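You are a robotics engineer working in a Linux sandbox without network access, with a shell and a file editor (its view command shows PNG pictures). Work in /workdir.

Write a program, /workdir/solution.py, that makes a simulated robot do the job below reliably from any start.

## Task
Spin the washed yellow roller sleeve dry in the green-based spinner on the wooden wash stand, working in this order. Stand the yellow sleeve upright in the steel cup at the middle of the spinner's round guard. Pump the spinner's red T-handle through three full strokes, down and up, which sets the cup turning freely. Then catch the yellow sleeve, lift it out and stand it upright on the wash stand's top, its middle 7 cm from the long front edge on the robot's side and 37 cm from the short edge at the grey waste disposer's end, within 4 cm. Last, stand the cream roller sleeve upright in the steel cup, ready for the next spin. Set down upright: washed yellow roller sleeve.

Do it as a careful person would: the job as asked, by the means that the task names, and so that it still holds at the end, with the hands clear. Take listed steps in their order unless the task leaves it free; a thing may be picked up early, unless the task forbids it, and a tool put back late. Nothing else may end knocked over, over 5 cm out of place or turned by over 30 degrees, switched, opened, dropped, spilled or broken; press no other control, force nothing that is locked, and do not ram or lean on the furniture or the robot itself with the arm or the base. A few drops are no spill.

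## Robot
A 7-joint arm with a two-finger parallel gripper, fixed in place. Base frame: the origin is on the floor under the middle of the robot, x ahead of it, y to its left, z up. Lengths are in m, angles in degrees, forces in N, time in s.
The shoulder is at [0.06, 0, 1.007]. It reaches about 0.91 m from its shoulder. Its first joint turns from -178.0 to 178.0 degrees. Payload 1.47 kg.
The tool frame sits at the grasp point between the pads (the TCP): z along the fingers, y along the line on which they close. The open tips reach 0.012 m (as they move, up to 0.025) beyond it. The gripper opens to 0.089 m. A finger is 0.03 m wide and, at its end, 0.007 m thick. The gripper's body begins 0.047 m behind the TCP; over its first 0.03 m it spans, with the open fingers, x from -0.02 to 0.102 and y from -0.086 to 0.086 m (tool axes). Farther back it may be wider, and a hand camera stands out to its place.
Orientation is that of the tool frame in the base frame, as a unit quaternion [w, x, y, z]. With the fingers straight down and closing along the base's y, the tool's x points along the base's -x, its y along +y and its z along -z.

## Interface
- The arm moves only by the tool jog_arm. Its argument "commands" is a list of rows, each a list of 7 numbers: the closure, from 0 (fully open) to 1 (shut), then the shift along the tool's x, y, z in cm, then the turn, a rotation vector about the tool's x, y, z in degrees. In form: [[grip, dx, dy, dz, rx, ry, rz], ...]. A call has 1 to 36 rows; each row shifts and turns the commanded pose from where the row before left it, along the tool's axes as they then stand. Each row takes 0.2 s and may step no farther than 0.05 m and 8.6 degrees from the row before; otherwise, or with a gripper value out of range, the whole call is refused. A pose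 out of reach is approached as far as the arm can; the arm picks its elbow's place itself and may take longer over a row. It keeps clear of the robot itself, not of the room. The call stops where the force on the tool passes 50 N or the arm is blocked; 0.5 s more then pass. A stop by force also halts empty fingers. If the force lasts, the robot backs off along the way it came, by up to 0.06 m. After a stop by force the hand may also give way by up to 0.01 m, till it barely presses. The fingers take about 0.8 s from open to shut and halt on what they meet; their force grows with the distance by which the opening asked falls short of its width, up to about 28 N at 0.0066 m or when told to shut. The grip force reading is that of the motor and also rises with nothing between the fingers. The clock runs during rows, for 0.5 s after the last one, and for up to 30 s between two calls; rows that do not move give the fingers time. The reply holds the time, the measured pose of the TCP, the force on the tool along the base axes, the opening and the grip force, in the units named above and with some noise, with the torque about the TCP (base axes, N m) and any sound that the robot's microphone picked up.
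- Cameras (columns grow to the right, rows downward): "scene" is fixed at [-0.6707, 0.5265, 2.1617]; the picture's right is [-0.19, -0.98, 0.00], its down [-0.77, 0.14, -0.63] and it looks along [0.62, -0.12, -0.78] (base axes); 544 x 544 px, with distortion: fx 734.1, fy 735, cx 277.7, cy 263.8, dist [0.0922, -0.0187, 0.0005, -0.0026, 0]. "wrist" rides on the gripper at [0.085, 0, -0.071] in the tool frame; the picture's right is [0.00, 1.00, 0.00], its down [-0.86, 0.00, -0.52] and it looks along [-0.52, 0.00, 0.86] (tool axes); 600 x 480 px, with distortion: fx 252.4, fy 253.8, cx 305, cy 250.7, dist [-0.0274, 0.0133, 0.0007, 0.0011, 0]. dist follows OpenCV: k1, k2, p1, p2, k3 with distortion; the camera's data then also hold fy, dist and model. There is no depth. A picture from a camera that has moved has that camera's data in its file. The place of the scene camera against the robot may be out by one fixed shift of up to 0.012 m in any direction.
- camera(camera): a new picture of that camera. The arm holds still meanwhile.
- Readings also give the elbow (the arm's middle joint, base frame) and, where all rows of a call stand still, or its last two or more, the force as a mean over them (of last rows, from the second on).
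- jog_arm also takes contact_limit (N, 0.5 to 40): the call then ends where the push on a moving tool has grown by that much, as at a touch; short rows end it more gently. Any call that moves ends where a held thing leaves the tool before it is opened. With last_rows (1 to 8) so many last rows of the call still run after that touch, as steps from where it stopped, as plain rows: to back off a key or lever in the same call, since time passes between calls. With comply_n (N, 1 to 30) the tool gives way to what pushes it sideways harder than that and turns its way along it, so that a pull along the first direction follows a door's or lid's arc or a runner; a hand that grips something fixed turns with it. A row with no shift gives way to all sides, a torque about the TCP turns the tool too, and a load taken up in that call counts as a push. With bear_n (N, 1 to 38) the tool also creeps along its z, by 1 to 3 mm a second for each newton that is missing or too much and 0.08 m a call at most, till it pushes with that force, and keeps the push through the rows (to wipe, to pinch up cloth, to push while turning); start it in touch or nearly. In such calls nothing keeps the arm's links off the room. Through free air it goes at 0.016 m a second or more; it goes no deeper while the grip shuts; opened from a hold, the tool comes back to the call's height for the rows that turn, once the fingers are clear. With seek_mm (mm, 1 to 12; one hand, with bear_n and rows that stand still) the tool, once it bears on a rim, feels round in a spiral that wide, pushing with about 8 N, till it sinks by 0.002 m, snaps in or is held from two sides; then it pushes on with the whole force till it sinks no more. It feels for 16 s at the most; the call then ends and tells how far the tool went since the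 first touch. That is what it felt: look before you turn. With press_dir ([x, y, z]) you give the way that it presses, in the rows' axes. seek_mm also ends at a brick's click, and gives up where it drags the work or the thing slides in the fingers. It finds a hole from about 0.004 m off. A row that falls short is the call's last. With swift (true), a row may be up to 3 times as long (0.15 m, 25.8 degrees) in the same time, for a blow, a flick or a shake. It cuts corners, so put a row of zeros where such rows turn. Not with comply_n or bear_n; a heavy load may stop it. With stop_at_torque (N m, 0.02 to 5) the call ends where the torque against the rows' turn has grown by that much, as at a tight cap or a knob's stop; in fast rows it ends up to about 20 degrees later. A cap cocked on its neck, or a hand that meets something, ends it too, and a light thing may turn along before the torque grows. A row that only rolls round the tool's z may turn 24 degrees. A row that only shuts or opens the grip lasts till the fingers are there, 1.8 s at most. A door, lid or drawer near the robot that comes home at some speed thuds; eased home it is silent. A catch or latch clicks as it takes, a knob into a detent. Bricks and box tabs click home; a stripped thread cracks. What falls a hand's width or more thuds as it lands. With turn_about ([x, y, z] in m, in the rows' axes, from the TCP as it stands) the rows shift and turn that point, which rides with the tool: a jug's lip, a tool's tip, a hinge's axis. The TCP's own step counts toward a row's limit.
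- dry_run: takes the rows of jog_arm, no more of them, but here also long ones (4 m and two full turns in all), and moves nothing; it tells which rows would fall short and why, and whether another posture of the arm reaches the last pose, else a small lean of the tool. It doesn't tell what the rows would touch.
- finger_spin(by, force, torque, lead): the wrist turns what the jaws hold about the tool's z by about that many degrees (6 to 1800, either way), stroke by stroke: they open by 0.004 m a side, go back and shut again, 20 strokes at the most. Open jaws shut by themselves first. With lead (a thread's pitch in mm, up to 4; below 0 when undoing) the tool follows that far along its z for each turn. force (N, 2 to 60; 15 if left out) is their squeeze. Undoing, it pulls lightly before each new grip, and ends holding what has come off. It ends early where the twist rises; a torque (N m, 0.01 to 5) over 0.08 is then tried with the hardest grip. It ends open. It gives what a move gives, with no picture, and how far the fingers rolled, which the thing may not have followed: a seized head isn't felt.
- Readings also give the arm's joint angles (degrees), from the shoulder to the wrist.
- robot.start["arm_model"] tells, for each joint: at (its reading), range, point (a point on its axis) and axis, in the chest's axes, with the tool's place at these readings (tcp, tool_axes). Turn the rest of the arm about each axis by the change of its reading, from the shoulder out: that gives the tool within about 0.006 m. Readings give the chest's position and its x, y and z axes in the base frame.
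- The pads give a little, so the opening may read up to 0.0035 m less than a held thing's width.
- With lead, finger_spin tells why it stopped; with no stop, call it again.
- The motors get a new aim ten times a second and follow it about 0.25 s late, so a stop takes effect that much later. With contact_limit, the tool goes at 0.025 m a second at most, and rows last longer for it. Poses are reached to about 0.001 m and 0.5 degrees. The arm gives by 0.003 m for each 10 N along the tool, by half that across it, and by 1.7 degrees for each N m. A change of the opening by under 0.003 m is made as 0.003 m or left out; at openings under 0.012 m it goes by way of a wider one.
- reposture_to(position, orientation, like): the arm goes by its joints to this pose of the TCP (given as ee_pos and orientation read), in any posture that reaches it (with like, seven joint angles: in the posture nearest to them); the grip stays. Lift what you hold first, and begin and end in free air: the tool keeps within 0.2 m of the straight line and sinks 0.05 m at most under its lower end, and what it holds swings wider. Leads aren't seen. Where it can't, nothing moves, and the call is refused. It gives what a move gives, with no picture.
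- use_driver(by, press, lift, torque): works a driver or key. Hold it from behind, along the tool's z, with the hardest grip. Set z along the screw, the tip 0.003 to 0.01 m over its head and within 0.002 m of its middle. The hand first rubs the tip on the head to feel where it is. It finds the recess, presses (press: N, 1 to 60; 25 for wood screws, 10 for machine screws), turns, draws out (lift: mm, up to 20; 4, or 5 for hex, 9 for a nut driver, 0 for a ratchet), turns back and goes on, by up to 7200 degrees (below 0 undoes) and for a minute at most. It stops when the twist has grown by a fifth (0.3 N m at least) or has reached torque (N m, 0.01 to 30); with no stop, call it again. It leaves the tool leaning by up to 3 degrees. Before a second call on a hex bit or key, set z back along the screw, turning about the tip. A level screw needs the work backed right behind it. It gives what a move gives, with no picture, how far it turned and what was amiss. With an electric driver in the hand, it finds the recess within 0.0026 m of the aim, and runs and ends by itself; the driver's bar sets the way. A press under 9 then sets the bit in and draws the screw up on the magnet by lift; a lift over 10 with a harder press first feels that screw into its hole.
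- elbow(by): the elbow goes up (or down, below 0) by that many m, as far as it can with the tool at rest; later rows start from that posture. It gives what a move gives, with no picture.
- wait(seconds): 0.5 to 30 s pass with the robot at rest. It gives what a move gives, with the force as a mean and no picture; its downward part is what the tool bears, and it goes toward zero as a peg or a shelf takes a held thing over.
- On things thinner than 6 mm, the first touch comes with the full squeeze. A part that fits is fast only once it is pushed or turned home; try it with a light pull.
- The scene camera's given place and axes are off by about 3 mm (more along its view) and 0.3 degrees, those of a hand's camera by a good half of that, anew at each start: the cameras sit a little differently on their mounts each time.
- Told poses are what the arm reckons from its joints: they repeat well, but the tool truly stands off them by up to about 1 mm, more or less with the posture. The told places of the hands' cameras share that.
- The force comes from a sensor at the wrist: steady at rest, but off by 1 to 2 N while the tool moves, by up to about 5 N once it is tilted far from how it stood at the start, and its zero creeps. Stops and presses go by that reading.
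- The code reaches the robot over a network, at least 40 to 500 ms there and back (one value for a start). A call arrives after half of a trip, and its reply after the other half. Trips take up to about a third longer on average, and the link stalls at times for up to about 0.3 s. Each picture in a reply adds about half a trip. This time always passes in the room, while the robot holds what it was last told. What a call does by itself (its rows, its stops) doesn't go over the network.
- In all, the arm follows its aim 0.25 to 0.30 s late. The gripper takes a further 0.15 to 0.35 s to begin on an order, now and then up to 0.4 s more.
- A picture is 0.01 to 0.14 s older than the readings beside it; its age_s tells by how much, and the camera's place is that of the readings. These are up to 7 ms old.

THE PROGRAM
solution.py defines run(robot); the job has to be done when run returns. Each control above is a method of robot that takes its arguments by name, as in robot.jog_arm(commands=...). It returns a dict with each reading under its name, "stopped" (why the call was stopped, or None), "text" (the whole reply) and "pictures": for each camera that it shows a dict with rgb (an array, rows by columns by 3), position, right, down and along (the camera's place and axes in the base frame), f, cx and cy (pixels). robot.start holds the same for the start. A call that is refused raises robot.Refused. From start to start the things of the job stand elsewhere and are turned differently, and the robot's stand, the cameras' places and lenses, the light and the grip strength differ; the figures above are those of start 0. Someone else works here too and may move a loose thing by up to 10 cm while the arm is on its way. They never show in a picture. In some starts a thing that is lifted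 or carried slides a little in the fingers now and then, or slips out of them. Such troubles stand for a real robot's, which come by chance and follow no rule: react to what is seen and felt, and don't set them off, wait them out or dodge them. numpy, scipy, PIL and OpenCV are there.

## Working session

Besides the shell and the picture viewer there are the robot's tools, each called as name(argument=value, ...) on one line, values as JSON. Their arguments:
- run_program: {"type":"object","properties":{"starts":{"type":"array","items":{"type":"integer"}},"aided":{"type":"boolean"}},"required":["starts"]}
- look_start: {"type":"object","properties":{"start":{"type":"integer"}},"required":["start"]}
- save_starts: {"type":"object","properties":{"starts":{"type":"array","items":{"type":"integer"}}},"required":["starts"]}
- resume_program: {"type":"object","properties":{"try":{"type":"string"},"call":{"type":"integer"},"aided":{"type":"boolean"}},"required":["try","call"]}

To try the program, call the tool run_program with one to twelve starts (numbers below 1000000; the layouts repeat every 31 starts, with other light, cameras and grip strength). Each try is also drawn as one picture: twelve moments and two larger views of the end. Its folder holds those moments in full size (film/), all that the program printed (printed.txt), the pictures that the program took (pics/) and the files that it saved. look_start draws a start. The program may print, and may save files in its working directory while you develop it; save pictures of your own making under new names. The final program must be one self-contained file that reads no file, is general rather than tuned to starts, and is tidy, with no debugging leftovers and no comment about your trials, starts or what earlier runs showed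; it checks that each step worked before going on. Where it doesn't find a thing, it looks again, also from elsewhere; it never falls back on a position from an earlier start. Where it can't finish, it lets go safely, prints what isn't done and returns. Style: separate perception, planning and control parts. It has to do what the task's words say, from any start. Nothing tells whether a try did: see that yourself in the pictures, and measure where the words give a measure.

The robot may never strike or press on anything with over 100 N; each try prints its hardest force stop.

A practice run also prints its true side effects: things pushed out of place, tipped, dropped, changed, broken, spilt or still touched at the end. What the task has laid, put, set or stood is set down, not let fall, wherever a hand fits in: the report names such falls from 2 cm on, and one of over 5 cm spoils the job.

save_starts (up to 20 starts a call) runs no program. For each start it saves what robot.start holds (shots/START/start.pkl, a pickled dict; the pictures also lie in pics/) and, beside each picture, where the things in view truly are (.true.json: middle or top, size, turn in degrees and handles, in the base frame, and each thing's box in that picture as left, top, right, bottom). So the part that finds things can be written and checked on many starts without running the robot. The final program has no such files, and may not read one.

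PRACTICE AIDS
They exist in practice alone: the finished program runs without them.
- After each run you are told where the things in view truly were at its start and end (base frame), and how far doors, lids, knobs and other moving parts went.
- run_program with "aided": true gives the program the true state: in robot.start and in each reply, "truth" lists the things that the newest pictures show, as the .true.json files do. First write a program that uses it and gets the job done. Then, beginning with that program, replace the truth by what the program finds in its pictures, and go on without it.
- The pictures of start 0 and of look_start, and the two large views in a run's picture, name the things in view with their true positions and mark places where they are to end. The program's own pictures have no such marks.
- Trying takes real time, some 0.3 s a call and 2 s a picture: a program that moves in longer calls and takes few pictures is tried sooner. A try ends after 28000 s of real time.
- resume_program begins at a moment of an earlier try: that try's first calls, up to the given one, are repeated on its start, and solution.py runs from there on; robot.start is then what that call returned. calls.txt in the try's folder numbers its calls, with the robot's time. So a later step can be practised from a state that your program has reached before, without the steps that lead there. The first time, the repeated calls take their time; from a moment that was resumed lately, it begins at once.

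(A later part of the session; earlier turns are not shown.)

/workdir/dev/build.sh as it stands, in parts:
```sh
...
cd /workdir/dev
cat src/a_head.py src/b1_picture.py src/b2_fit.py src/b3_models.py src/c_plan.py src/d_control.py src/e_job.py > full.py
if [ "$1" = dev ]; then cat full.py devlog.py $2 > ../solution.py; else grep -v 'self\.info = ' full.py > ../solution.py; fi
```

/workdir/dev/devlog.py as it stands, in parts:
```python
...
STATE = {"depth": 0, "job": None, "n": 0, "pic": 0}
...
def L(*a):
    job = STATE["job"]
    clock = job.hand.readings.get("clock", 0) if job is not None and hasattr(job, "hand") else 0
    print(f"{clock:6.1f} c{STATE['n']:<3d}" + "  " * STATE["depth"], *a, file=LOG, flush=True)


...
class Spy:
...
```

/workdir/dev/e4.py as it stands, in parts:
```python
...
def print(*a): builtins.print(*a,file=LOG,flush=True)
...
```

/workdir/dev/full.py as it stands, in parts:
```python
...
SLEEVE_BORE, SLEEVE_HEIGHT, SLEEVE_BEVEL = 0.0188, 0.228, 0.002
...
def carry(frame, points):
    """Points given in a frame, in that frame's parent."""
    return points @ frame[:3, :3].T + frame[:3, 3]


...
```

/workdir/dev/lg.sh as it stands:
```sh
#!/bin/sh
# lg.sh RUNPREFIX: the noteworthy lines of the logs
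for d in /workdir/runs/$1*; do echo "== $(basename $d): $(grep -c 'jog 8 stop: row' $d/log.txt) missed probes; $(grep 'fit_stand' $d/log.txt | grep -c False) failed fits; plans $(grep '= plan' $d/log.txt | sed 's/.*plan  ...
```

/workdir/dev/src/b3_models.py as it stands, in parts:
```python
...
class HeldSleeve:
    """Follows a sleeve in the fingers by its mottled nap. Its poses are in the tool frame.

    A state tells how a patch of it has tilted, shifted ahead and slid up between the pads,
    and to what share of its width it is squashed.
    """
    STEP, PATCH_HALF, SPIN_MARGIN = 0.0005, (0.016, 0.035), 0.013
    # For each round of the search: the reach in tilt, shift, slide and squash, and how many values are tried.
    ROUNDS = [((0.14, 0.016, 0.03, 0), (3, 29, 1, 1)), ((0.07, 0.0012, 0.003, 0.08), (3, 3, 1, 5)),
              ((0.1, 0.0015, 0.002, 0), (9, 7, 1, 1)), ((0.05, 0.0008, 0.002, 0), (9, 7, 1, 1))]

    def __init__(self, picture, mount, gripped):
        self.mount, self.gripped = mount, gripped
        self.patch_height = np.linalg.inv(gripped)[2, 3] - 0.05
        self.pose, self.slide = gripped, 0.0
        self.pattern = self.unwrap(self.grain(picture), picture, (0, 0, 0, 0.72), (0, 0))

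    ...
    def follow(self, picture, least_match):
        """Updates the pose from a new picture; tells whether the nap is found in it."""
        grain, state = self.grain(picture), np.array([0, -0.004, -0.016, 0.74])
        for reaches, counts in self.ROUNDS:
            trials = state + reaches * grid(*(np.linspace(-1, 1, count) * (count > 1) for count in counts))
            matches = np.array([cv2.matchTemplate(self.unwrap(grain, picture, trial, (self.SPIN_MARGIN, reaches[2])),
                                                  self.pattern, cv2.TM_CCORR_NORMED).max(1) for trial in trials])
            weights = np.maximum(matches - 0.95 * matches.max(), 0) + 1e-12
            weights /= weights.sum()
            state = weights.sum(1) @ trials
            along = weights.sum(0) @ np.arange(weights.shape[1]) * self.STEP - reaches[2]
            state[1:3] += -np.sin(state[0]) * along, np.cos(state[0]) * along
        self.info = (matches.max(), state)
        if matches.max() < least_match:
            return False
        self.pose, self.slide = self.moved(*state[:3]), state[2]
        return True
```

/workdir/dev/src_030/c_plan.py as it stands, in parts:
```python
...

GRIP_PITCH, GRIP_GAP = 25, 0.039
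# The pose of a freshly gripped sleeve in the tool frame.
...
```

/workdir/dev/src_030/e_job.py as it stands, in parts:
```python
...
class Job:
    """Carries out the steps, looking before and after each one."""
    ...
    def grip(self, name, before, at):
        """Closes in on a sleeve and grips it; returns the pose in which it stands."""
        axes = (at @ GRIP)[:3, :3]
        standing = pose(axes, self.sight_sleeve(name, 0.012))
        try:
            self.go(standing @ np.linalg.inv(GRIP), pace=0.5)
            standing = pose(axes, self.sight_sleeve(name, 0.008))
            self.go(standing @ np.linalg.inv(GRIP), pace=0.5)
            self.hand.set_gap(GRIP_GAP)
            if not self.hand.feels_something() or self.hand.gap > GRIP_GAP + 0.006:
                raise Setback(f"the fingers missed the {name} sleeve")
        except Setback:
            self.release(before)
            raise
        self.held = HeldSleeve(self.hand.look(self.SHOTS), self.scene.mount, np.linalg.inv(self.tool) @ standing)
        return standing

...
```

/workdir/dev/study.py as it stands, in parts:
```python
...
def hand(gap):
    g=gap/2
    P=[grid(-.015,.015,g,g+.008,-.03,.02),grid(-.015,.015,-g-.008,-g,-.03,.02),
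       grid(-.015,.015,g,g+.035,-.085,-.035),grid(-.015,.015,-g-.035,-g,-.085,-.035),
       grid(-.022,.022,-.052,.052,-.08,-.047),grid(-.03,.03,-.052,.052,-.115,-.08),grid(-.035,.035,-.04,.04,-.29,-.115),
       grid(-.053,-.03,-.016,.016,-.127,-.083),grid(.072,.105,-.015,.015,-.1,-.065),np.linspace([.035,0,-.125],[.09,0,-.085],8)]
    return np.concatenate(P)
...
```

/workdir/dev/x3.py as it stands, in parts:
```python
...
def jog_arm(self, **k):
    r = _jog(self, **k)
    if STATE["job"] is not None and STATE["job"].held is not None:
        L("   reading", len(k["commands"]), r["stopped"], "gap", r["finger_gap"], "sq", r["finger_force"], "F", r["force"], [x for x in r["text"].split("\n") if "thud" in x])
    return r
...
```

```bash
cd /workdir; cp dev/final_032.py solution.py; sed -n '18,70p' runs/033_start182/log.txt | cut -c1-170; diff <(head -30 runs/033_start182/calls.txt) <(head -30 runs/032_start182/calls.txt) | head -20; echo; grep -h "left the tool" -A2 runs/02[1269]*/log.txt runs/03[01]*/log.txt | grep -c "left the tool"; for d in runs/02[1269]* runs/03[01]*; do n=$(grep -c "left the tool" $d/log.txt); [ $n -gt 0 ] && echo -n "$(basename $d):$n "; done
```

```text
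  13.7 c8     = search_sleeve yellow pic4 True [0.9882] [ 0.0092 -0.1428  0.9   ] (0.0s)
  13.7 c8     = search_sleeve cream pic4 True [0.9412] [-0.2213 -0.159   0.9   ] (0.0s)
  13.7 c8   > put yellow [-0.25  -0.02   0.952]
  13.7 c8     = plan [1, 0.8389, 11.1821] vias [0, 1] (0.7s)
  13.7 c8     > transfer yellow []
  17.8 c9       > grip yellow P[-0.0472 -0.2077  1.1628]
  17.8 c10            fit_sleeve yellow pic5 shift [ 0.0013 -0.0011] share 1.00
  17.8 c10        = sight_sleeve yellow [ 0.0105 -0.1439  0.9   ] base [0.3432 0.3439 0.9   ] (0.0s)
  20.3 c12            fit_sleeve yellow pic6 shift [-0.0001  0.0004] share 1.00
  20.3 c12        = sight_sleeve yellow [ 0.0104 -0.1435  0.9   ] base [0.3434 0.3443 0.9   ] (0.0s)
  24.2 c14        = set_gap 0.039 gap 0.0399 force 4.2 (0.0s)
  24.2 c14        = feels_something True gap 0.0399 force 4.2 (0.0s)
  24.2 c20         reading 5 None gap 0.0399 sq 4.0 F [0.0, -0.2, -0.8] []
  26.2 c21      = follow pic12 ncc 0.92 slide 0.3 tilt 0.7 dfoot 1.7 gap 0.0399 sq 4.0 (0.7s)
  26.2 c22           reading 13 None gap 0.0399 sq 3.2 F [0.2, -0.6, -0.9] []
  30.2 c23        = follow pic13 ncc 0.87 slide -0.2 tilt -0.3 dfoot -0.5 gap 0.0399 sq 3.2 (0.7s)
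  30.2 c23      = bring aim [ 0.0104 -0.1435  1.154 ] foot [ 0.0084 -0.1447  1.1521] lean -0.3 heater 69 (0.7s)
  30.2 c24           reading 9 None gap 0.0399 sq 4.4 F [-0.1, -0.1, -0.6] []
  33.4 c25        = follow pic14 ncc 0.79 slide -0.2 tilt -0.1 dfoot 0.0 gap 0.0399 sq 4.4 (0.7s)
  33.4 c25      = bring aim [-0.0566 -0.1961  1.1198] foot [-0.0565 -0.1961  1.1201] lean 0.0 heater 105 (0.7s)
  33.4 c26           reading 13 None gap 0.0399 sq 4.0 F [-0.1, -0.3, -0.8] []
  37.3 c27        = follow pic15 ncc 0.86 slide 0.2 tilt 0.5 dfoot 1.2 gap 0.0399 sq 4.0 (0.7s)
  37.3 c27      = bring aim [-0.1996 -0.061   1.0625] foot [-0.1975 -0.0601  1.0616] lean 0.6 heater 50 (0.7s)
  37.3 c28           reading 6 None gap 0.0399 sq 3.8 F [-0.1, -0.1, -0.6] []
  40.0 c29        = follow pic16 ncc 0.86 slide 0.0 tilt 0.2 dfoot 0.4 gap 0.0399 sq 3.8 (0.7s)
  40.0 c29      = bring aim [-0.259  -0.0437  1.0625] foot [-0.26   -0.0449  1.0632] lean 0.3 heater 34 (0.8s)
  40.0 c30           reading 5 None gap 0.0399 sq 4.7 F [-0.2, 0.2, -0.6] []
  42.5 c31        = follow pic17 ncc 0.87 slide 0.2 tilt 0.5 dfoot 1.3 gap 0.0399 sq 4.7 (0.7s)
  42.5 c31      = bring aim [-0.25  -0.02   1.038] foot [-0.2487 -0.0184  1.0375] lean 0.7 heater 19 (0.7s)
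  42.5 c31      > set_down P[-0.25  -0.02   0.952]
  42.5 c31        > feel_for_cup P[-0.25  -0.02   0.952]
  42.5 c32               reading 4 None gap 0.0399 sq 3.7 F [0.1, -0.1, -0.6] []
  44.7 c33            = follow pic18 ncc 0.87 slide 0.3 tilt 0.6 dfoot 1.6 gap 0.0399 sq 3.7 (0.8s)
  44.7 c33          = bring aim [-0.25  -0.02   1.029] foot [-0.2501 -0.0198  1.03  ] lean 0.8 heater 25 (0.8s)
  44.7 c34             reading 2 None gap 0.0399 sq 3.2 F [0.2, -0.2, -0.6] []
  46.6 c35            jog 8 stop:  F [-0.2  0.  -0.8] z 1.2081 []
  46.6 c35             reading 8 None gap 0.0399 sq 3.4 F [-0.2, 0.0, -0.8] []
  48.8 c35        > lower 0.9520
  48.8 c36            jog 18 stop: row 17: touch F [ 0.1 -0.6  0.2] z 1.1475 []
  48.8 c36             reading 18 stopped in row 17: the force on the tool changed by as much as was asked; the commanded pose now lies on the row's line, as far along as
  52.7 c36        = lower True foot [-0.2496 -0.0198  0.9521] (0.0s)
  52.7 c36      > release P[-0.2946 -0.1378  1.2037]
  52.7 c37             reading 4 None gap 0.0888 sq 0.0 F [-0.3, -0.4, -0.2] []
  54.7 c37        = set_gap 0.089 gap 0.0888 force 0.0 (0.0s)
  57.3 c38    > look_over
  57.3 c38      > view arr(7, 3) [0.3500, 0.6000]
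  57.3 c38        = plan [1, 1.0000, 2.3672] vias [0] (0.3s)
  60.9 c40      = search_sleeve yellow pic19 True [0.9828] [-0.2525 -0.021   0.952 ] (0.0s)
  60.9 c40      = search_sleeve cream pic19 True [0.9412] [-0.2228 -0.1604  0.9   ] (0.0s)
  60.9 c40  > let_go
  62.5 c41    = set_gap 0.089 gap 0.0888 force 0.1 (0.0s)
  62.5 c41  cpu 10
1,3c1,3
< 1 3.6 s jog_arm
< 2 3.6 s camera
< 3 8.2 s jog_arm
---
> 1 3.7 s jog_arm
> 2 3.7 s camera
> 3 8.1 s jog_arm
5c5
< 5 10.2 s jog_arm
---
> 5 10.1 s jog_arm
7c7
< 7 13.7 s jog_arm
---
> 7 13.6 s jog_arm
10,30c10,30
< 10 17.8 s camera
< 11 20.3 s jog_arm
< 12 20.4 s camera

13
021_start129:1 022_start133:1 022_start96:2 026_start152:1 026_start154:1 029_start156:1 029_start160:1 030_start152:1 030_start156:2 031_start2:2 
```

```bash
cd /workdir; cat > solution.py <<'EOF'
def run(robot):
    print(robot.start["text"][:900])
    r = robot.wait(seconds=1)
    print(r["finger_gap"], r["finger_force"], r["force"])
EOF
```

```text
(no output)
```

resume_program(try="032_start182", call=27, aided=true)

```text
start 182: the program ran to its end; ended at 38 s after 1 calls; force stops 0; side effects: wet sleeve was dropped, not set down; washed roller sleeve was let fall 18 cm into its place; picture: runs/034_start182/film.png
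truly, at the start (base frame, m): washed roller sleeve middle [0.343, 0.344, 1.014], turned 115.0 degrees; roller spinner cup top [0.247, 0.615, 0.952], turned -45.0 degrees; roller spinner plunger middle [0.353, 0.509, 1.122], slid to -0.0 (shut 0.0, open 0.08); wash stand top top [0.438, 0.453, 0.9], turned -45.0 degrees; roller sleeve middle [0.168, 0.496, 1.014], turned 7.0 degrees; water heater switch middle [0.333, 0.475, 1.415], turned to -7.0 degrees (shut -7.0, open 7.0)
truly, at the end (base frame, m): washed roller sleeve middle [0.255, 0.371, 1.016], turned 66.0 degrees; roller spinner cup top [0.247, 0.615, 0.952], turned -45.0 degrees; roller spinner plunger middle [0.353, 0.509, 1.122], slid to -0.0 (shut 0.0, open 0.08); roller sleeve middle [0.168, 0.496, 1.014], turned 7.0 degrees; water heater switch middle [0.333, 0.475, 1.415], turned to -7.0 degrees (shut -7.0, open 7.0); water heater thermostat middle [0.208, 0.59, 1.405], turned to 0.0 degrees (shut 0.0, open 160.0); waste disposer reset button middle [0.541, 0.265, 1.162], slid to -0.0 (shut 0.0, open 0.003); water heater inlet valve middle [0.361, 0.724, 1.23], turned to 90.0 degrees (shut 90.0, open 0.0); roller spinner spindle middle [0.247, 0.615, 0.97], turned to 0.0 degrees (shut 0.0, open 360.0)
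truly, parts that move: roller spinner plunger slides from 0 (shut) to 80 (open) mm: -0 at the start, -0 to -0 on the way, -0 at the end; water heater switch turns from -7 (shut) to 7 (open) degrees: -7 at the start, -7 to -7 on the way, -7 at the end; water heater thermostat turns from 0 (shut) to 160 (open) degrees: 0 at the start, 0 to 0 on the way, 0 at the end; roller spinner spindle turns from 0 (shut) to 360 (open) degrees: 0 at the start, 0 to 0 on the way, 0 at the end; waste disposer switch turns from -7 (shut) to 7 (open) degrees: -7 at the start, -7 to -7 on the way, -7 at the end; waste disposer reset button slides from 0 (shut) to 3 (open) mm: -0 at the start, -0 to -0 on the way, -0 at the end; water heater inlet valve turns from 90 (shut) to 0 (open) degrees: 90 at the start, 90 to 90 on the way, 90 at the end
clock: 36.5
ee_pos: [0.2365, 0.3658, 1.2987]
orientation: [0.53, -0.074, 0.843, 0.05]
force: [-0.5, -0.3, -0.4]
wrist_torque: [0.03, -0.09, 0.03]
finger_gap: 0.0384
finger_force: 0.0
joint angles: [48.1, -33.6, 29.8, 113.9, -44.1, 70.3, -106.6]
elbow: [-0.0422, -0.075, 1.2758]
joints allow a turn about the tool's z of: [90.0, -70.0]
chest position: [-0.0002, -0.0, 1.007]
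chest axes: [[1.0, 0.0, 0.0], [0.0, 1.0, 0.0], [0.0, 0.0, 1.0]]
heard: thud
stopped in row 6: the held thing left the tool; the commanded pose is now the measured one
0.0384 0.1 [-0.3, -0.3, -0.3]
```

```bash
cd /workdir; cp dev/final_032.py solution.py
```

```text
(no output)
```

```bash
cd /workdir; cat > dev/x4.py <<'EOF'
import numpy as np
from scipy.spatial.transform import Rotation as R
GAP = GAPVALUE
def run(robot):
    r = robot.wait(seconds=0.5) if "ee_pos" not in robot.start else robot.start
    g = 1 - GAP / 0.089
    def rot(q): return R.from_quat([q[1], q[2], q[3], q[0]])
    def show(tag, r): print(tag, r["clock"], r["ee_pos"], r["finger_gap"], r["finger_force"], r["force"], (r["stopped"] or "")[:50], "thud" in r["text"])
    show("start", r)
    a = rot(r["orientation"]); b = rot([0.53, -0.074, 0.843, 0.05])
    d = a.inv().apply(np.array([0.2365, 0.3658, 1.2987]) - r["ee_pos"]) * 100
    w = np.degrees((a.inv() * b).as_rotvec())
    if GAP != 0.039:
        show("grip", robot.jog_arm(commands=[[g, 0, 0, 0, 0, 0, 0]] * 3))
    r = robot.jog_arm(commands=[[g, *(d / 5).tolist(), *(w / 5).tolist()]] * 5 + [[g, 0, 0, 0, 0, 0, 0]])
    show("move", r)
    for k in range(3):
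        show("rest", robot.jog_arm(commands=[[g, 0, 0, 0, 0, 0, 0]]))
    for k in range(4):
        s = (-1) ** (k + 1)
        show("to and fro", robot.jog_arm(commands=[[g, *(s * d / 10).tolist(), 0, 0, 0]] * 5))
EOF
sed 's/GAPVALUE/0.028/' dev/x4.py > solution.py
```

```text
(no output)
```

resume_program(try="032_start182", call=25, aided=true)

```text
start 182: the program ran to its end; ended at 46 s after 9 calls; force stops 0; side effects: wet sleeve is still touched; picture: runs/035_start182/film.png
truly, at the start (base frame, m): washed roller sleeve middle [0.343, 0.344, 1.014], turned 115.0 degrees; roller spinner cup top [0.247, 0.615, 0.952], turned -45.0 degrees; roller spinner plunger middle [0.353, 0.509, 1.122], slid to -0.0 (shut 0.0, open 0.08); wash stand top top [0.438, 0.453, 0.9], turned -45.0 degrees; roller sleeve middle [0.168, 0.496, 1.014], turned 7.0 degrees; water heater switch middle [0.333, 0.475, 1.415], turned to -7.0 degrees (shut -7.0, open 7.0)
truly, at the end (base frame, m): washed roller sleeve middle [0.247, 0.368, 1.216], turned 72.0 degrees; roller spinner cup top [0.247, 0.615, 0.952], turned -45.0 degrees; roller spinner plunger middle [0.353, 0.509, 1.122], slid to -0.0 (shut 0.0, open 0.08); roller sleeve middle [0.168, 0.496, 1.014], turned 7.0 degrees; water heater switch middle [0.333, 0.475, 1.415], turned to -7.0 degrees (shut -7.0, open 7.0); water heater thermostat middle [0.208, 0.59, 1.405], turned to 0.0 degrees (shut 0.0, open 160.0); waste disposer reset button middle [0.541, 0.265, 1.162], slid to -0.0 (shut 0.0, open 0.003); water heater inlet valve middle [0.361, 0.724, 1.23], turned to 90.0 degrees (shut 90.0, open 0.0); roller spinner spindle middle [0.247, 0.615, 0.97], turned to 0.0 degrees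 (shut 0.0, open 360.0)
truly, parts that move: roller spinner plunger slides from 0 (shut) to 80 (open) mm: -0 at the start, -0 to -0 on the way, -0 at the end; water heater switch turns from -7 (shut) to 7 (open) degrees: -7 at the start, -7 to -7 on the way, -7 at the end; water heater thermostat turns from 0 (shut) to 160 (open) degrees: 0 at the start, 0 to 0 on the way, 0 at the end; roller spinner spindle turns from 0 (shut) to 360 (open) degrees: 0 at the start, 0 to 0 on the way, 0 at the end; waste disposer switch turns from -7 (shut) to 7 (open) degrees: -7 at the start, -7 to -7 on the way, -7 at the end; waste disposer reset button slides from 0 (shut) to 3 (open) mm: -0 at the start, -0 to -0 on the way, -0 at the end; water heater inlet valve turns from 90 (shut) to 0 (open) degrees: 90 at the start, 90 to 90 on the way, 90 at the end
start 33.9 [0.2392, 0.3219, 1.2981] 0.0403 2.8 [-0.1, -0.1, -0.5]  False
grip 35.5 [0.2392, 0.3221, 1.2978] 0.0313 10.0 [-0.3, -0.2, -0.7]  False
move 37.4 [0.24, 0.3659, 1.2985] 0.0313 9.3 [0.0, -0.2, -0.7]  False
rest 38.2 [0.24, 0.366, 1.2987] 0.0313 9.6 [0.1, -0.2, -0.7]  False
rest 39.0 [0.24, 0.366, 1.2987] 0.0313 9.2 [0.0, -0.2, -0.7]  False
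rest 39.9 [0.24, 0.366, 1.2987] 0.0313 9.5 [0.2, -0.2, -0.7]  False
to and fro 41.5 [0.2383, 0.3442, 1.2987] 0.0313 8.6 [-0.2, -0.7, -0.7]  False
to and fro 43.0 [0.2404, 0.3657, 1.2988] 0.0313 9.3 [0.2, -0.3, -0.5]  False
to and fro 44.6 [0.2372, 0.3439, 1.2982] 0.0313 9.5 [-0.4, -0.3, -0.5]  False
to and fro 46.2 [0.2396, 0.3658, 1.2992] 0.0313 10.0 [0.1, -0.3, -1.0]  False
```

```bash
cd /workdir; cp dev/final_032.py solution.py
```

```text
(no output)
```

```bash
cd /workdir; sed 's/GAPVALUE/0.039/' dev/x4.py > solution.py
```

```text
(no output)
```

resume_program(try="032_start182", call=25, aided=true)

```text
start 182: the program ran to its end; ended at 45 s after 8 calls; force stops 0; side effects: wet sleeve on the floor; wet sleeve was dropped, not set down; picture: runs/036_start182/film.png
truly, at the start (base frame, m): washed roller sleeve middle [0.343, 0.344, 1.014], turned 115.0 degrees; roller spinner cup top [0.247, 0.615, 0.952], turned -45.0 degrees; roller spinner plunger middle [0.353, 0.509, 1.122], slid to -0.0 (shut 0.0, open 0.08); wash stand top top [0.438, 0.453, 0.9], turned -45.0 degrees; roller sleeve middle [0.168, 0.496, 1.014], turned 7.0 degrees; water heater switch middle [0.333, 0.475, 1.415], turned to -7.0 degrees (shut -7.0, open 7.0)
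truly, at the end (base frame, m): roller spinner cup top [0.247, 0.615, 0.952], turned -45.0 degrees; roller spinner plunger middle [0.353, 0.509, 1.122], slid to -0.0 (shut 0.0, open 0.08); roller sleeve middle [0.168, 0.496, 1.014], turned 7.0 degrees; water heater switch middle [0.333, 0.475, 1.415], turned to -7.0 degrees (shut -7.0, open 7.0); water heater thermostat middle [0.208, 0.59, 1.405], turned to 0.0 degrees (shut 0.0, open 160.0); waste disposer reset button middle [0.541, 0.265, 1.162], slid to -0.0 (shut 0.0, open 0.003); water heater inlet valve middle [0.361, 0.724, 1.23], turned to 90.0 degrees (shut 90.0, open 0.0); roller spinner spindle middle [0.247, 0.615, 0.97], turned to 0.0 degrees (shut 0.0, open 360.0)
truly, parts that move: roller spinner plunger slides from 0 (shut) to 80 (open) mm: -0 at the start, -0 to -0 on the way, -0 at the end; water heater switch turns from -7 (shut) to 7 (open) degrees: -7 at the start, -7 to -7 on the way, -7 at the end; water heater thermostat turns from 0 (shut) to 160 (open) degrees: 0 at the start, 0 to 0 on the way, 0 at the end; waste disposer reset button slides from 0 (shut) to 3 (open) mm: -0 at the start, -0 to -0 on the way, -0 at the end; water heater inlet valve turns from 90 (shut) to 0 (open) degrees: 90 at the start, 90 to 90 on the way, 90 at the end; roller spinner spindle turns from 0 (shut) to 360 (open) degrees: 0 at the start, 0 to 0 on the way, 0 at the end
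start 33.9 [0.2392, 0.3219, 1.2981] 0.0403 2.8 [-0.1, -0.1, -0.5]  False
move 36.3 [0.2403, 0.3659, 1.2984] 0.0424 0.0 [0.2, -0.1, -0.1]  False
rest 36.8 [0.2403, 0.3659, 1.2986] 0.0384 0.0 [0.2, -0.3, -0.3] stopped in row 1: the held thing left the tool; th True
rest 37.6 [0.2403, 0.3659, 1.2985] 0.0384 0.0 [0.1, -0.3, -0.2]  False
rest 38.5 [0.2403, 0.3659, 1.2985] 0.0384 0.1 [0.1, -0.3, 0.0]  True
to and fro 40.1 [0.2379, 0.3443, 1.2979] 0.0384 0.0 [-0.1, -0.1, -0.1]  False
to and fro 41.7 [0.2402, 0.3659, 1.2993] 0.0384 0.1 [0.0, -0.5, -0.3]  False
to and fro 43.3 [0.2379, 0.3441, 1.298] 0.0384 0.0 [0.3, -0.2, -0.3]  False
to and fro 44.9 [0.2402, 0.3657, 1.2993] 0.0384 0.1 [-0.2, -0.3, -0.2]  False
```

```bash
cd /workdir; cp dev/final_032.py solution.py
```

```text
(no output)
```

```bash
cd /workdir/dev; python - <<'EOF'
p='src/c_plan.py'; s=open(p).read()
s=s.replace("GRIP_PITCH, GRIP_GAP = 25, 0.039","GRIP_PITCH, GRIP_GAP = 25, 0.028"); open(p,'w').write(s)
p='src/b3_models.py'; s=open(p).read()
s=s.replace("STEP, PATCH_HALF, SPIN_MARGIN = 0.0005, (0.016, 0.035), 0.013","STEP, PATCH_HALF, SPIN_MARGIN, SQUASH = 0.0005, (0.016, 0.035), 0.013, 0.56")
s=s.replace("(0, 0, 0, 0.72), (0, 0))","(0, 0, 0, self.SQUASH), (0, 0))")
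s=s.replace("np.array([0, -0.004, -0.016, 0.74])","np.array([0, -0.004, -0.016, self.SQUASH + 0.02])")
open(p,'w').write(s)
p='src/e_job.py'; s=open(p).read()
s=s.replace("self.hand.gap > GRIP_GAP + 0.006","self.hand.gap > GRIP_GAP + 0.01")
open(p,'w').write(s)
EOF
diff -r src src_030 | grep '^<'; cat > x5.py <<'EOF'


_jog = Spy.jog_arm
def jog_arm(self, **k):
    r = _jog(self, **k)
    job = STATE["job"]
    if job is not None and job.held is not None and job.hand.closure > 0.3 and r["finger_gap"] > 0.034:
        L("   LOOSE", len(k["commands"]), "gap", r["finger_gap"], "sq", r["finger_force"], "F", r["force"])
    return r
Spy.jog_arm = jog_arm

_check = Job.check_hold
def check_hold(self):
    _check(self)
    if "truth" in STATE:
        sleeve = self.hand.pose @ self.held.pose
        mid = carry(sleeve, np.array([0, 0, SLEEVE_HEIGHT / 2]))
        ts = [t for t in STATE["truth"] if "sleeve" in t["name"]]
        if ts:
            t = min(ts, key=lambda t: np.linalg.norm(t["centre"] - mid))
            L("   TRUTH", np.round(sleeve[:3, :3].T @ (mid - t["centre"]) * 1000, 1), "tilt", t["tilt"], round(np.degrees(np.arccos(sleeve[2, 2])), 1), "squash", round(self.held.info[1][3], 2))
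Job.check_hold = check_hold
EOF
./build.sh dev x5.py; grep -n '"truth"\]' mkexp2.py x1.py | head -3
```

```text
<     STEP, PATCH_HALF, SPIN_MARGIN, SQUASH = 0.0005, (0.016, 0.035), 0.013, 0.56
<         self.pattern = self.unwrap(self.grain(picture), picture, (0, 0, 0, self.SQUASH), (0, 0))
<         grain, state = self.grain(picture), np.array([0, -0.004, -0.016, self.SQUASH + 0.02])
< 
< 
< GRIP_PITCH, GRIP_GAP = 25, 0.028
<             if not self.hand.feels_something() or self.hand.gap > GRIP_GAP + 0.01:
```

run_program(starts=[152,156,96,182,2,144,160,133], aided=true)

```text
start 152: the program ran to its end; ended at 226 s after 129 calls; force stops 0; side effects: none; picture: runs/037_start152/film.png
truly, at the start (base frame, m): washed roller sleeve middle [0.569, -0.18, 1.014], turned 65.0 degrees; roller spinner cup top [0.71, 0.11, 0.952], turned -90.0 degrees; roller spinner plunger middle [0.71, -0.04, 1.122], slid to -0.0 (shut 0.0, open 0.08); wash stand top top [0.73, -0.14, 0.9], turned -90.0 degrees; roller sleeve middle [0.556, -0.039, 1.014], turned -70.0 degrees; water heater switch middle [0.671, -0.05, 1.415], turned to -7.0 degrees (shut -7.0, open 7.0)
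truly, at the end (base frame, m): washed roller sleeve middle [0.6, -0.169, 1.014], turned 51.0 degrees; roller spinner plunger middle [0.71, -0.04, 1.122], slid to -0.0 (shut 0.0, open 0.08); wash stand top top [0.73, -0.14, 0.9], turned -90.0 degrees; roller sleeve middle [0.709, 0.11, 1.066], turned -12.0 degrees; water heater thermostat middle [0.665, 0.12, 1.405], turned to 0.0 degrees (shut 0.0, open 160.0); water heater switch middle [0.671, -0.05, 1.415], turned to -7.0 degrees (shut -7.0, open 7.0)
truly, parts that move: roller spinner plunger slides from 0 (shut) to 80 (open) mm: -0 at the start, -0 to 80 on the way, -0 at the end; water heater switch turns from -7 (shut) to 7 (open) degrees: -7 at the start, -7 to -7 on the way, -7 at the end; water heater thermostat turns from 0 (shut) to 160 (open) degrees: 0 at the start, 0 to 0 on the way, 0 at the end; roller spinner spindle turns from 0 (shut) to 360 (open) degrees: 0 at the start, -0.4 to 7180.1 on the way, 7177.7 at the end; water heater inlet valve turns from 90 (shut) to 0 (open) degrees: 90 at the start, 90 to 90 on the way, 90 at the end; waste disposer reset button slides from 0 (shut) to 3 (open) mm: -0 at the start, -0 to -0 on the way, -0 at the end; waste disposer shaft turns from 0 (shut) to 360 (open) degrees: 0 at the start, 0 to 0 on the way, 0 at the end; waste disposer switch turns from -7 (shut) to 7 (open) degrees: -7 at the start, -7 to -7 on the way, -7 at the end
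Done: the yellow sleeve is spun and stands on the wash stand, the cream one stands in the cup.

start 156: the program ran to its end; ended at 216 s after 129 calls; force stops 0; side effects: none; picture: runs/037_start156/film.png
truly, at the start (base frame, m): washed roller sleeve middle [0.376, 0.351, 1.014], turned 1.0 degrees; roller spinner cup top [0.318, 0.615, 0.952], turned -45.0 degrees; roller spinner plunger middle [0.424, 0.509, 1.122], slid to -0.0 (shut 0.0, open 0.08); wash stand top top [0.509, 0.453, 0.9], turned -45.0 degrees; roller sleeve middle [0.283, 0.429, 1.014], turned -60.0 degrees; waste disposer reset button middle [0.612, 0.265, 1.162], slid to -0.0 (shut 0.0, open 0.003); water heater switch middle [0.404, 0.475, 1.415], turned to -7.0 degrees (shut -7.0, open 7.0)
truly, at the end (base frame, m): washed roller sleeve middle [0.438, 0.342, 1.014], turned 41.0 degrees; roller spinner plunger middle [0.424, 0.509, 1.122], slid to -0.0 (shut 0.0, open 0.08); wash stand top top [0.509, 0.453, 0.9], turned -45.0 degrees; roller sleeve middle [0.317, 0.617, 1.066], turned -74.0 degrees; water heater switch middle [0.404, 0.475, 1.415], turned to -7.0 degrees (shut -7.0, open 7.0); water heater thermostat middle [0.279, 0.59, 1.405], turned to 0.0 degrees (shut 0.0, open 160.0)
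truly, parts that move: roller spinner plunger slides from 0 (shut) to 80 (open) mm: -0 at the start, -0 to 80 on the way, -0 at the end; waste disposer reset button slides from 0 (shut) to 3 (open) mm: -0 at the start, -0 to -0 on the way, -0 at the end; water heater switch turns from -7 (shut) to 7 (open) degrees: -7 at the start, -7 to -7 on the way, -7 at the end; water heater thermostat turns from 0 (shut) to 160 (open) degrees: 0 at the start, 0 to 0 on the way, 0 at the end; roller spinner spindle turns from 0 (shut) to 360 (open) degrees: 0 at the start, 0 to 7262.8 on the way, 7261.6 at the end; water heater inlet valve turns from 90 (shut) to 0 (open) degrees: 90 at the start, 90 to 90 on the way, 90 at the end; waste disposer shaft turns from 0 (shut) to 360 (open) degrees: 0 at the start, 0 to 0 on the way, 0 at the end; waste disposer switch turns from -7 (shut) to 7 (open) degrees: -7 at the start, -7 to -7 on the way, -7 at the end
Done: the yellow sleeve is spun and stands on the wash stand, the cream one stands in the cup.

start 96: the program ran to its end; ended at 193 s after 127 calls; force stops 0; side effects: none; picture: runs/037_start96/film.png
truly, at the start (base frame, m): washed roller sleeve middle [0.258, 0.425, 1.014], turned 154.0 degrees; roller spinner plunger middle [0.283, 0.58, 1.122], slid to -0.0 (shut 0.0, open 0.08); wash stand top top [0.368, 0.523, 0.9], turned -45.0 degrees; roller sleeve middle [0.074, 0.59, 1.014], turned -133.0 degrees; waste disposer reset button middle [0.47, 0.336, 1.162], slid to -0.0 (shut 0.0, open 0.003); waste disposer switch middle [0.492, 0.203, 0.94], turned to -7.0 degrees (shut -7.0, open 7.0); hex crank wrench middle [0.333, 0.296, 0.907], turned -45.0 degrees; waste disposer shaft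 middle [0.523, 0.339, 0.986], turned to 0.0 degrees (shut 0.0, open 360.0)
truly, at the end (base frame, m): washed roller sleeve middle [0.298, 0.412, 1.014], turned 33.0 degrees; roller spinner cup top [0.177, 0.686, 0.952], turned -145.0 degrees; roller spinner plunger middle [0.283, 0.58, 1.122], slid to -0.0 (shut 0.0, open 0.08); roller sleeve middle [0.176, 0.688, 1.066], turned -145.0 degrees; water heater switch middle [0.263, 0.546, 1.415], turned to -7.0 degrees (shut -7.0, open 7.0); water heater thermostat middle [0.138, 0.661, 1.405], turned to 0.0 degrees (shut 0.0, open 160.0); waste disposer reset button middle [0.47, 0.336, 1.162], slid to -0.0 (shut 0.0, open 0.003)
truly, parts that move: roller spinner plunger slides from 0 (shut) to 80 (open) mm: -0 at the start, -0 to 80 on the way, -0 at the end; waste disposer reset button slides from 0 (shut) to 3 (open) mm: -0 at the start, -0 to -0 on the way, -0 at the end; waste disposer switch turns from -7 (shut) to 7 (open) degrees: -7 at the start, -7 to -7 on the way, -7 at the end; waste disposer shaft turns from 0 (shut) to 360 (open) degrees: 0 at the start, 0 to 0 on the way, 0 at the end; water heater switch turns from -7 (shut) to 7 (open) degrees: -7 at the start, -7 to -7 on the way, -7 at the end; water heater thermostat turns from 0 (shut) to 160 (open) degrees: 0 at the start, 0 to 0 on the way, 0 at the end; water heater inlet valve turns from 90 (shut) to 0 (open) degrees: 90 at the start, 90 to 90 on the way, 90 at the end; roller spinner spindle turns from 0 (shut) to 360 (open) degrees: 0 at the start, 0 to 7101.1 on the way, 7100.2 at the end
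Done: the yellow sleeve is spun and stands on the wash stand, the cream one stands in the cup.

start 182: the program ran to its end; ended at 187 s after 124 calls; force stops 0; side effects: none; picture: runs/037_start182/film.png
truly, at the start (base frame, m): washed roller sleeve middle [0.343, 0.344, 1.014], turned 115.0 degrees; roller spinner cup top [0.247, 0.615, 0.952], turned -45.0 degrees; roller spinner plunger middle [0.353, 0.509, 1.122], slid to -0.0 (shut 0.0, open 0.08); wash stand top top [0.438, 0.453, 0.9], turned -45.0 degrees; roller sleeve middle [0.168, 0.496, 1.014], turned 7.0 degrees; water heater switch middle [0.333, 0.475, 1.415], turned to -7.0 degrees (shut -7.0, open 7.0)
truly, at the end (base frame, m): washed roller sleeve middle [0.366, 0.341, 1.014], turned -60.0 degrees; roller spinner cup top [0.247, 0.615, 0.952], turned 133.0 degrees; roller spinner plunger middle [0.353, 0.509, 1.122], slid to -0.0 (shut 0.0, open 0.08); wash stand top top [0.438, 0.453, 0.9], turned -45.0 degrees; roller sleeve middle [0.247, 0.615, 1.066], turned -15.0 degrees; water heater switch middle [0.333, 0.475, 1.415], turned to -7.0 degrees (shut -7.0, open 7.0); water heater thermostat middle [0.208, 0.59, 1.405], turned to 0.0 degrees (shut 0.0, open 160.0); hex crank wrench middle [0.404, 0.225, 0.907], turned -45.0 degrees
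truly, parts that move: roller spinner plunger slides from 0 (shut) to 80 (open) mm: -0 at the start, -0 to 80 on the way, -0 at the end; water heater switch turns from -7 (shut) to 7 (open) degrees: -7 at the start, -7 to -7 on the way, -7 at the end; water heater thermostat turns from 0 (shut) to 160 (open) degrees: 0 at the start, 0 to 0 on the way, 0 at the end; waste disposer reset button slides from 0 (shut) to 3 (open) mm: -0 at the start, -0 to -0 on the way, -0 at the end; water heater inlet valve turns from 90 (shut) to 0 (open) degrees: 90 at the start, 90 to 90 on the way, 90 at the end; roller spinner spindle turns from 0 (shut) to 360 (open) degrees: 0 at the start, 0 to 7378.1 on the way, 7377.6 at the end; waste disposer shaft turns from 0 (shut) to 360 (open) degrees: 0 at the start, 0 to 0 on the way, 0 at the end; waste disposer switch turns from -7 (shut) to 7 (open) degrees: -7 at the start, -7 to -7 on the way, -7 at the end
Done: the yellow sleeve is spun and stands on the wash stand, the cream one stands in the cup.

start 2: the program ran to its end; ended at 223 s after 142 calls; force stops 0; side effects: none; picture: runs/037_start2/film.png
truly, at the start (base frame, m): washed roller sleeve middle [0.474, 0.035, 1.014], turned 60.0 degrees; roller spinner cup top [0.389, 0.332, 0.952], turned -45.0 degrees; roller spinner plunger middle [0.495, 0.226, 1.122], slid to -0.0 (shut 0.0, open 0.08); wash stand top top [0.58, 0.17, 0.9], turned -45.0 degrees; roller sleeve middle [0.262, 0.242, 1.014], turned 57.0 degrees; water heater switch middle [0.475, 0.192, 1.415], turned to -7.0 degrees (shut -7.0, open 7.0); water heater thermostat middle [0.35, 0.307, 1.405], turned to 0.0 degrees (shut 0.0, open 160.0); waste disposer reset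 button middle [0.682, -0.018, 1.162], slid to -0.0 (shut 0.0, open 0.003)
truly, at the end (base frame, m): washed roller sleeve middle [0.51, 0.057, 1.014], turned -156.0 degrees; roller spinner cup top [0.389, 0.332, 0.952], turned 48.0 degrees; roller spinner plunger middle [0.495, 0.226, 1.122], slid to -0.0 (shut 0.0, open 0.08); wash stand top top [0.58, 0.17, 0.9], turned -45.0 degrees; roller sleeve middle [0.388, 0.331, 1.066], turned 120.0 degrees; water heater thermostat middle [0.35, 0.307, 1.405], turned to 0.0 degrees (shut 0.0, open 160.0); water heater switch middle [0.475, 0.192, 1.415], turned to -7.0 degrees (shut -7.0, open 7.0); water heater inlet valve middle [0.503, 0.441, 1.23], turned to 90.0 degrees (shut 90.0, open 0.0); roller spinner spindle middle [0.389, 0.332, 0.97], turned to 7292.7 degrees (shut 0.0, open 360.0)
truly, parts that move: roller spinner plunger slides from 0 (shut) to 80 (open) mm: -0 at the start, -0 to 80 on the way, -0 at the end; water heater switch turns from -7 (shut) to 7 (open) degrees: -7 at the start, -7 to -7 on the way, -7 at the end; water heater thermostat turns from 0 (shut) to 160 (open) degrees: 0 at the start, 0 to 0 on the way, 0 at the end; waste disposer reset button slides from 0 (shut) to 3 (open) mm: -0 at the start, -0 to -0 on the way, -0 at the end; water heater inlet valve turns from 90 (shut) to 0 (open) degrees: 90 at the start, 90 to 90 on the way, 90 at the end; roller spinner spindle turns from 0 (shut) to 360 (open) degrees: 0 at the start, 0 to 7292.9 on the way, 7292.7 at the end; waste disposer shaft turns from 0 (shut) to 360 (open) degrees: 0 at the start, 0 to 0 on the way, 0 at the end; waste disposer switch turns from -7 (shut) to 7 (open) degrees: -7 at the start, -7 to -7 on the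 way, -7 at the end
Done: the yellow sleeve is spun and stands on the wash stand, the cream one stands in the cup.

start 144: the program ran to its end; ended at 301 s after 197 calls; force stops 0; side effects: none; picture: runs/037_start144/film.png
truly, at the start (base frame, m): washed roller sleeve middle [0.529, -0.123, 1.014], turned -133.0 degrees; roller spinner cup top [0.66, 0.11, 0.952], turned -90.0 degrees; roller spinner plunger middle [0.66, -0.04, 1.122], slid to -0.0 (shut 0.0, open 0.08); wash stand top top [0.68, -0.14, 0.9], turned -90.0 degrees; roller sleeve middle [0.52, 0.133, 1.014], turned -129.0 degrees; water heater switch middle [0.621, -0.05, 1.415], turned to -7.0 degrees (shut -7.0, open 7.0); waste disposer reset button middle [0.62, -0.345, 1.162], slid to -0.0 (shut 0.0, open 0.003)
truly, at the end (base frame, m): washed roller sleeve middle [0.55, -0.169, 1.014], turned -135.0 degrees; roller spinner plunger middle [0.66, -0.04, 1.122], slid to -0.0 (shut 0.0, open 0.08); wash stand top top [0.68, -0.14, 0.9], turned -90.0 degrees; roller sleeve middle [0.662, 0.109, 1.066], turned -167.0 degrees; water heater switch middle [0.621, -0.05, 1.415], turned to -7.0 degrees (shut -7.0, open 7.0); water heater thermostat middle [0.615, 0.12, 1.405], turned to 0.0 degrees (shut 0.0, open 160.0); waste disposer reset button middle [0.62, -0.345, 1.162], slid to -0.0 (shut 0.0, open 0.003)
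truly, parts that move: roller spinner plunger slides from 0 (shut) to 80 (open) mm: -0 at the start, -0 to 80 on the way, -0 at the end; water heater switch turns from -7 (shut) to 7 (open) degrees: -7 at the start, -7 to -7 on the way, -7 at the end; waste disposer reset button slides from 0 (shut) to 3 (open) mm: -0 at the start, -0 to -0 on the way, -0 at the end; water heater thermostat turns from 0 (shut) to 160 (open) degrees: 0 at the start, 0 to 0 on the way, 0 at the end; roller spinner spindle turns from 0 (shut) to 360 (open) degrees: 0 at the start, -2.7 to 7569.7 on the way, 7569.7 at the end; waste disposer shaft turns from 0 (shut) to 360 (open) degrees: 0 at the start, 0 to 0 on the way, 0 at the end; waste disposer switch turns from -7 (shut) to 7 (open) degrees: -7 at the start, -7 to -7 on the way, -7 at the end; water heater inlet valve turns from 90 (shut) to 0 (open) degrees: 90 at the start, 90 to 90 on the way, 90 at the end
Done: the yellow sleeve is spun and stands on the wash stand, the cream one stands in the cup.

start 160: the program ran to its end; ended at 185 s after 120 calls; force stops 0; side effects: none; picture: runs/037_start160/film.png
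truly, at the start (base frame, m): washed roller sleeve middle [0.325, 0.299, 1.014], turned 99.0 degrees; roller spinner cup top [0.247, 0.545, 0.952], turned -45.0 degrees; roller spinner plunger middle [0.353, 0.439, 1.122], slid to -0.0 (shut 0.0, open 0.08); wash stand top top [0.438, 0.382, 0.9], turned -45.0 degrees; roller sleeve middle [0.094, 0.482, 1.014], turned -21.0 degrees; waste disposer reset button middle [0.541, 0.195, 1.162], slid to -0.0 (shut 0.0, open 0.003); water heater switch middle [0.333, 0.404, 1.415], turned to -7.0 degrees (shut -7.0, open 7.0)
truly, at the end (base frame, m): washed roller sleeve middle [0.368, 0.268, 1.014], turned -22.0 degrees; roller spinner cup top [0.247, 0.545, 0.952], turned -159.0 degrees; roller spinner plunger middle [0.353, 0.439, 1.122], slid to -0.0 (shut 0.0, open 0.08); wash stand top top [0.438, 0.382, 0.9], turned -45.0 degrees; roller sleeve middle [0.249, 0.545, 1.066], turned -49.0 degrees; water heater switch middle [0.333, 0.404, 1.415], turned to -7.0 degrees (shut -7.0, open 7.0); water heater thermostat middle [0.208, 0.52, 1.405], turned to 0.0 degrees (shut 0.0, open 160.0); waste disposer reset button middle [0.541, 0.195, 1.162], slid to -0.0 (shut 0.0, open 0.003)
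truly, parts that move: roller spinner plunger slides from 0 (shut) to 80 (open) mm: -0 at the start, -0 to 80 on the way, -0 at the end; waste disposer reset button slides from 0 (shut) to 3 (open) mm: -0 at the start, -0 to -0 on the way, -0 at the end; water heater switch turns from -7 (shut) to 7 (open) degrees: -7 at the start, -7 to -7 on the way, -7 at the end; water heater thermostat turns from 0 (shut) to 160 (open) degrees: 0 at the start, 0 to 0 on the way, 0 at the end; water heater inlet valve turns from 90 (shut) to 0 (open) degrees: 90 at the start, 90 to 90 on the way, 90 at the end; roller spinner spindle turns from 0 (shut) to 360 (open) degrees: 0 at the start, -1.8 to 7448.6 on the way, 7446.1 at the end; waste disposer shaft turns from 0 (shut) to 360 (open) degrees: 0 at the start, 0 to 0 on the way, 0 at the end; waste disposer switch turns from -7 (shut) to 7 (open) degrees: -7 at the start, -7 to -7 on the way, -7 at the end
Done: the yellow sleeve is spun and stands on the wash stand, the cream one stands in the cup.

start 133: the program ran to its end; ended at 223 s after 136 calls; force stops 0; side effects: none; picture: runs/037_start133/film.png
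truly, at the start (base frame, m): washed roller sleeve middle [0.413, 0.33, 1.014], turned 133.0 degrees; roller spinner cup top [0.353, 0.58, 0.952], turned -45.0 degrees; roller spinner plunger middle [0.459, 0.474, 1.122], slid to -0.0 (shut 0.0, open 0.08); wash stand top top [0.544, 0.417, 0.9], turned -45.0 degrees; roller sleeve middle [0.249, 0.477, 1.014], turned 166.0 degrees; water heater switch middle [0.439, 0.44, 1.415], turned to -7.0 degrees (shut -7.0, open 7.0); water heater thermostat middle [0.314, 0.555, 1.405], turned to 0.0 degrees (shut 0.0, open 160.0)
truly, at the end (base frame, m): washed roller sleeve middle [0.471, 0.306, 1.014], turned -160.0 degrees; roller spinner cup top [0.353, 0.58, 0.952], turned 166.0 degrees; roller spinner plunger middle [0.459, 0.474, 1.122], slid to -0.0 (shut 0.0, open 0.08); wash stand top top [0.544, 0.417, 0.9], turned -45.0 degrees; roller sleeve middle [0.353, 0.581, 1.066], turned 165.0 degrees; water heater thermostat middle [0.314, 0.555, 1.405], turned to 0.0 degrees (shut 0.0, open 160.0); water heater switch middle [0.439, 0.44, 1.415], turned to -7.0 degrees (shut -7.0, open 7.0); water heater inlet valve middle [0.467, 0.689, 1.23], turned to 90.0 degrees (shut 90.0, open 0.0)
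truly, parts that move: roller spinner plunger slides from 0 (shut) to 80 (open) mm: -0 at the start, -0 to 80 on the way, -0 at the end; water heater switch turns from -7 (shut) to 7 (open) degrees: -7 at the start, -7 to -7 on the way, -7 at the end; water heater thermostat turns from 0 (shut) to 160 (open) degrees: 0 at the start, 0 to 0 on the way, 0 at the end; water heater inlet valve turns from 90 (shut) to 0 (open) degrees: 90 at the start, 90 to 90 on the way, 90 at the end; roller spinner spindle turns from 0 (shut) to 360 (open) degrees: 0 at the start, -1.3 to 7414.3 on the way, 7411.2 at the end; waste disposer reset button slides from 0 (shut) to 3 (open) mm: -0 at the start, -0 to -0 on the way, -0 at the end; waste disposer shaft turns from 0 (shut) to 360 (open) degrees: 0 at the start, 0 to 0 on the way, 0 at the end; waste disposer switch turns from -7 (shut) to 7 (open) degrees: -7 at the start, -7 to -7 on the way, -7 at the end
Done: the yellow sleeve is spun and stands on the wash stand, the cream one stands in the cup.
```

```bash
cd /workdir; cp dev/final_032.py solution.py; dev/lg.sh 037_ | cut -c1-190; grep -H -A1 "LOOSE\|left the tool" runs/037_*/log.txt | cut -c10-150 | head -40; python - <<'EOF'
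import glob,re,numpy as np
for f in sorted(glob.glob('/workdir/runs/037_*/log.txt')):
    t=open(f).read()
    E=np.array([np.array(m[0].split(),float).tolist()+[float(x) for x in m[1:]] for m in re.findall(r'TRUTH \[(.*?)\] tilt (\S+) (\S+) squash (\S+)',t)])
    gaps=re.findall(r'set_gap 0.028 gap (\S+) force (\S+)',t)
    print(f[-20:-8],len(E),'mean',E[:,:3].mean(0).round(1) if len(E) else '','max',abs(E[:,:3]).max(0) if len(E) else '', 'tilt',E[:,3].max() if len(E) else '',gaps)
EOF
```

```text
== 037_start133: 2 missed probes; 0 failed fits; plans 0.9431 0.9488  minshare 0.83 0.90  search 0.8706 0.8814  ncc 0.77 sq 10.2 14.6  slide -0.2 Fmax 22.9
== 037_start144: 0 missed probes; 0 failed fits; plans 0.9600 0.9710  minshare 0.81 0.82  search 0.7647 0.7765  ncc 0.41 sq 10.6 14.5  slide -0.2 Fmax 35.3
== 037_start152: 0 missed probes; 0 failed fits; plans 0.8143 0.9310  minshare 0.92 0.93  search 0.7627 0.8983  ncc 0.79 sq 10.8 16.0  slide -0.1 Fmax 29.8
== 037_start156: 0 missed probes; 0 failed fits; plans 0.9319 0.9700  minshare 0.88 0.93  search 0.8644 0.8941  ncc 0.78 sq 11.0 13.0  slide -4.5 Fmax 28.1
== 037_start160: 0 missed probes; 0 failed fits; plans 0.9586 0.9880  minshare 0.93 0.94  search 0.9059 0.9294  ncc 0.76 sq 9.0 12.9  slide 0.0 Fmax 38.3
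== 037_start182: 0 missed probes; 0 failed fits; plans 0.8163 0.9059  minshare 0.93 0.94  search 0.8235 0.8824  ncc 0.82 sq 8.6 10.0  slide -0.1 Fmax 38.4
== 037_start2: 0 missed probes; 0 failed fits; plans 0.8949 0.9445  minshare 0.81 0.88  search 0.8235 0.8644  ncc 0.62 sq 11.0 14.0  slide -0.2 Fmax 25.3
== 037_start96: 0 missed probes; 0 failed fits; plans 0.9177 0.9510  minshare 0.97 1.00  search 0.8941 0.8983  ncc 0.79 sq 9.0 14.5  slide -0.1 Fmax 26.5
037_start133 24 mean [0.  0.4 0. ] max [1.  2.2 0.7] tilt 2.0 [('0.0325', '13.5'), ('0.0328', '13.9'), ('0.0325', '13.2')]
037_start144 20 mean [ 0.1 -1.5 -0.1] max [0.7 2.3 0.6] tilt 1.0 [('0.032', '12.1'), ('0.032', '14.3'), ('0.0314', '11.9')]
037_start152 20 mean [-0.3 -1.  -0.1] max [1.4 2.4 0.8] tilt 1.0 [('0.0329', '15.1'), ('0.0325', '15.4'), ('0.0304', '10.6')]
037_start156 21 mean [ 1.6 -1.6 -0.5] max [2.8 2.4 1.2] tilt 2.0 [('0.0317', '12.1'), ('0.0317', '12.0'), ('0.0313', '12.3')]
037_start160 18 mean [-0.8 -1.4  0.3] max [1.5 2.5 0.9] tilt 1.0 [('0.0316', '10.2'), ('0.0324', '13.0'), ('0.0328', '13.0')]
037_start182 20 mean [ 0.8 -0.5  0. ] max [1.8 1.6 1.1] tilt 2.0 [('0.0319', '9.5'), ('0.0309', '10.1'), ('0.0313', '9.3')]
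s/037_start2 21 mean [-0.7 -0.8 -0.4] max [1.4 1.9 1.4] tilt 2.0 [('0.0328', '14.4'), ('0.0313', '11.9'), ('0.0332', '14.3')]
/037_start96 21 mean [ 0.8 -2.1 -0.1] max [1.5 2.7 1. ] tilt 1.0 [('0.032', '13.5'), ('0.0313', '9.7'), ('0.0325', '14.3')]
```

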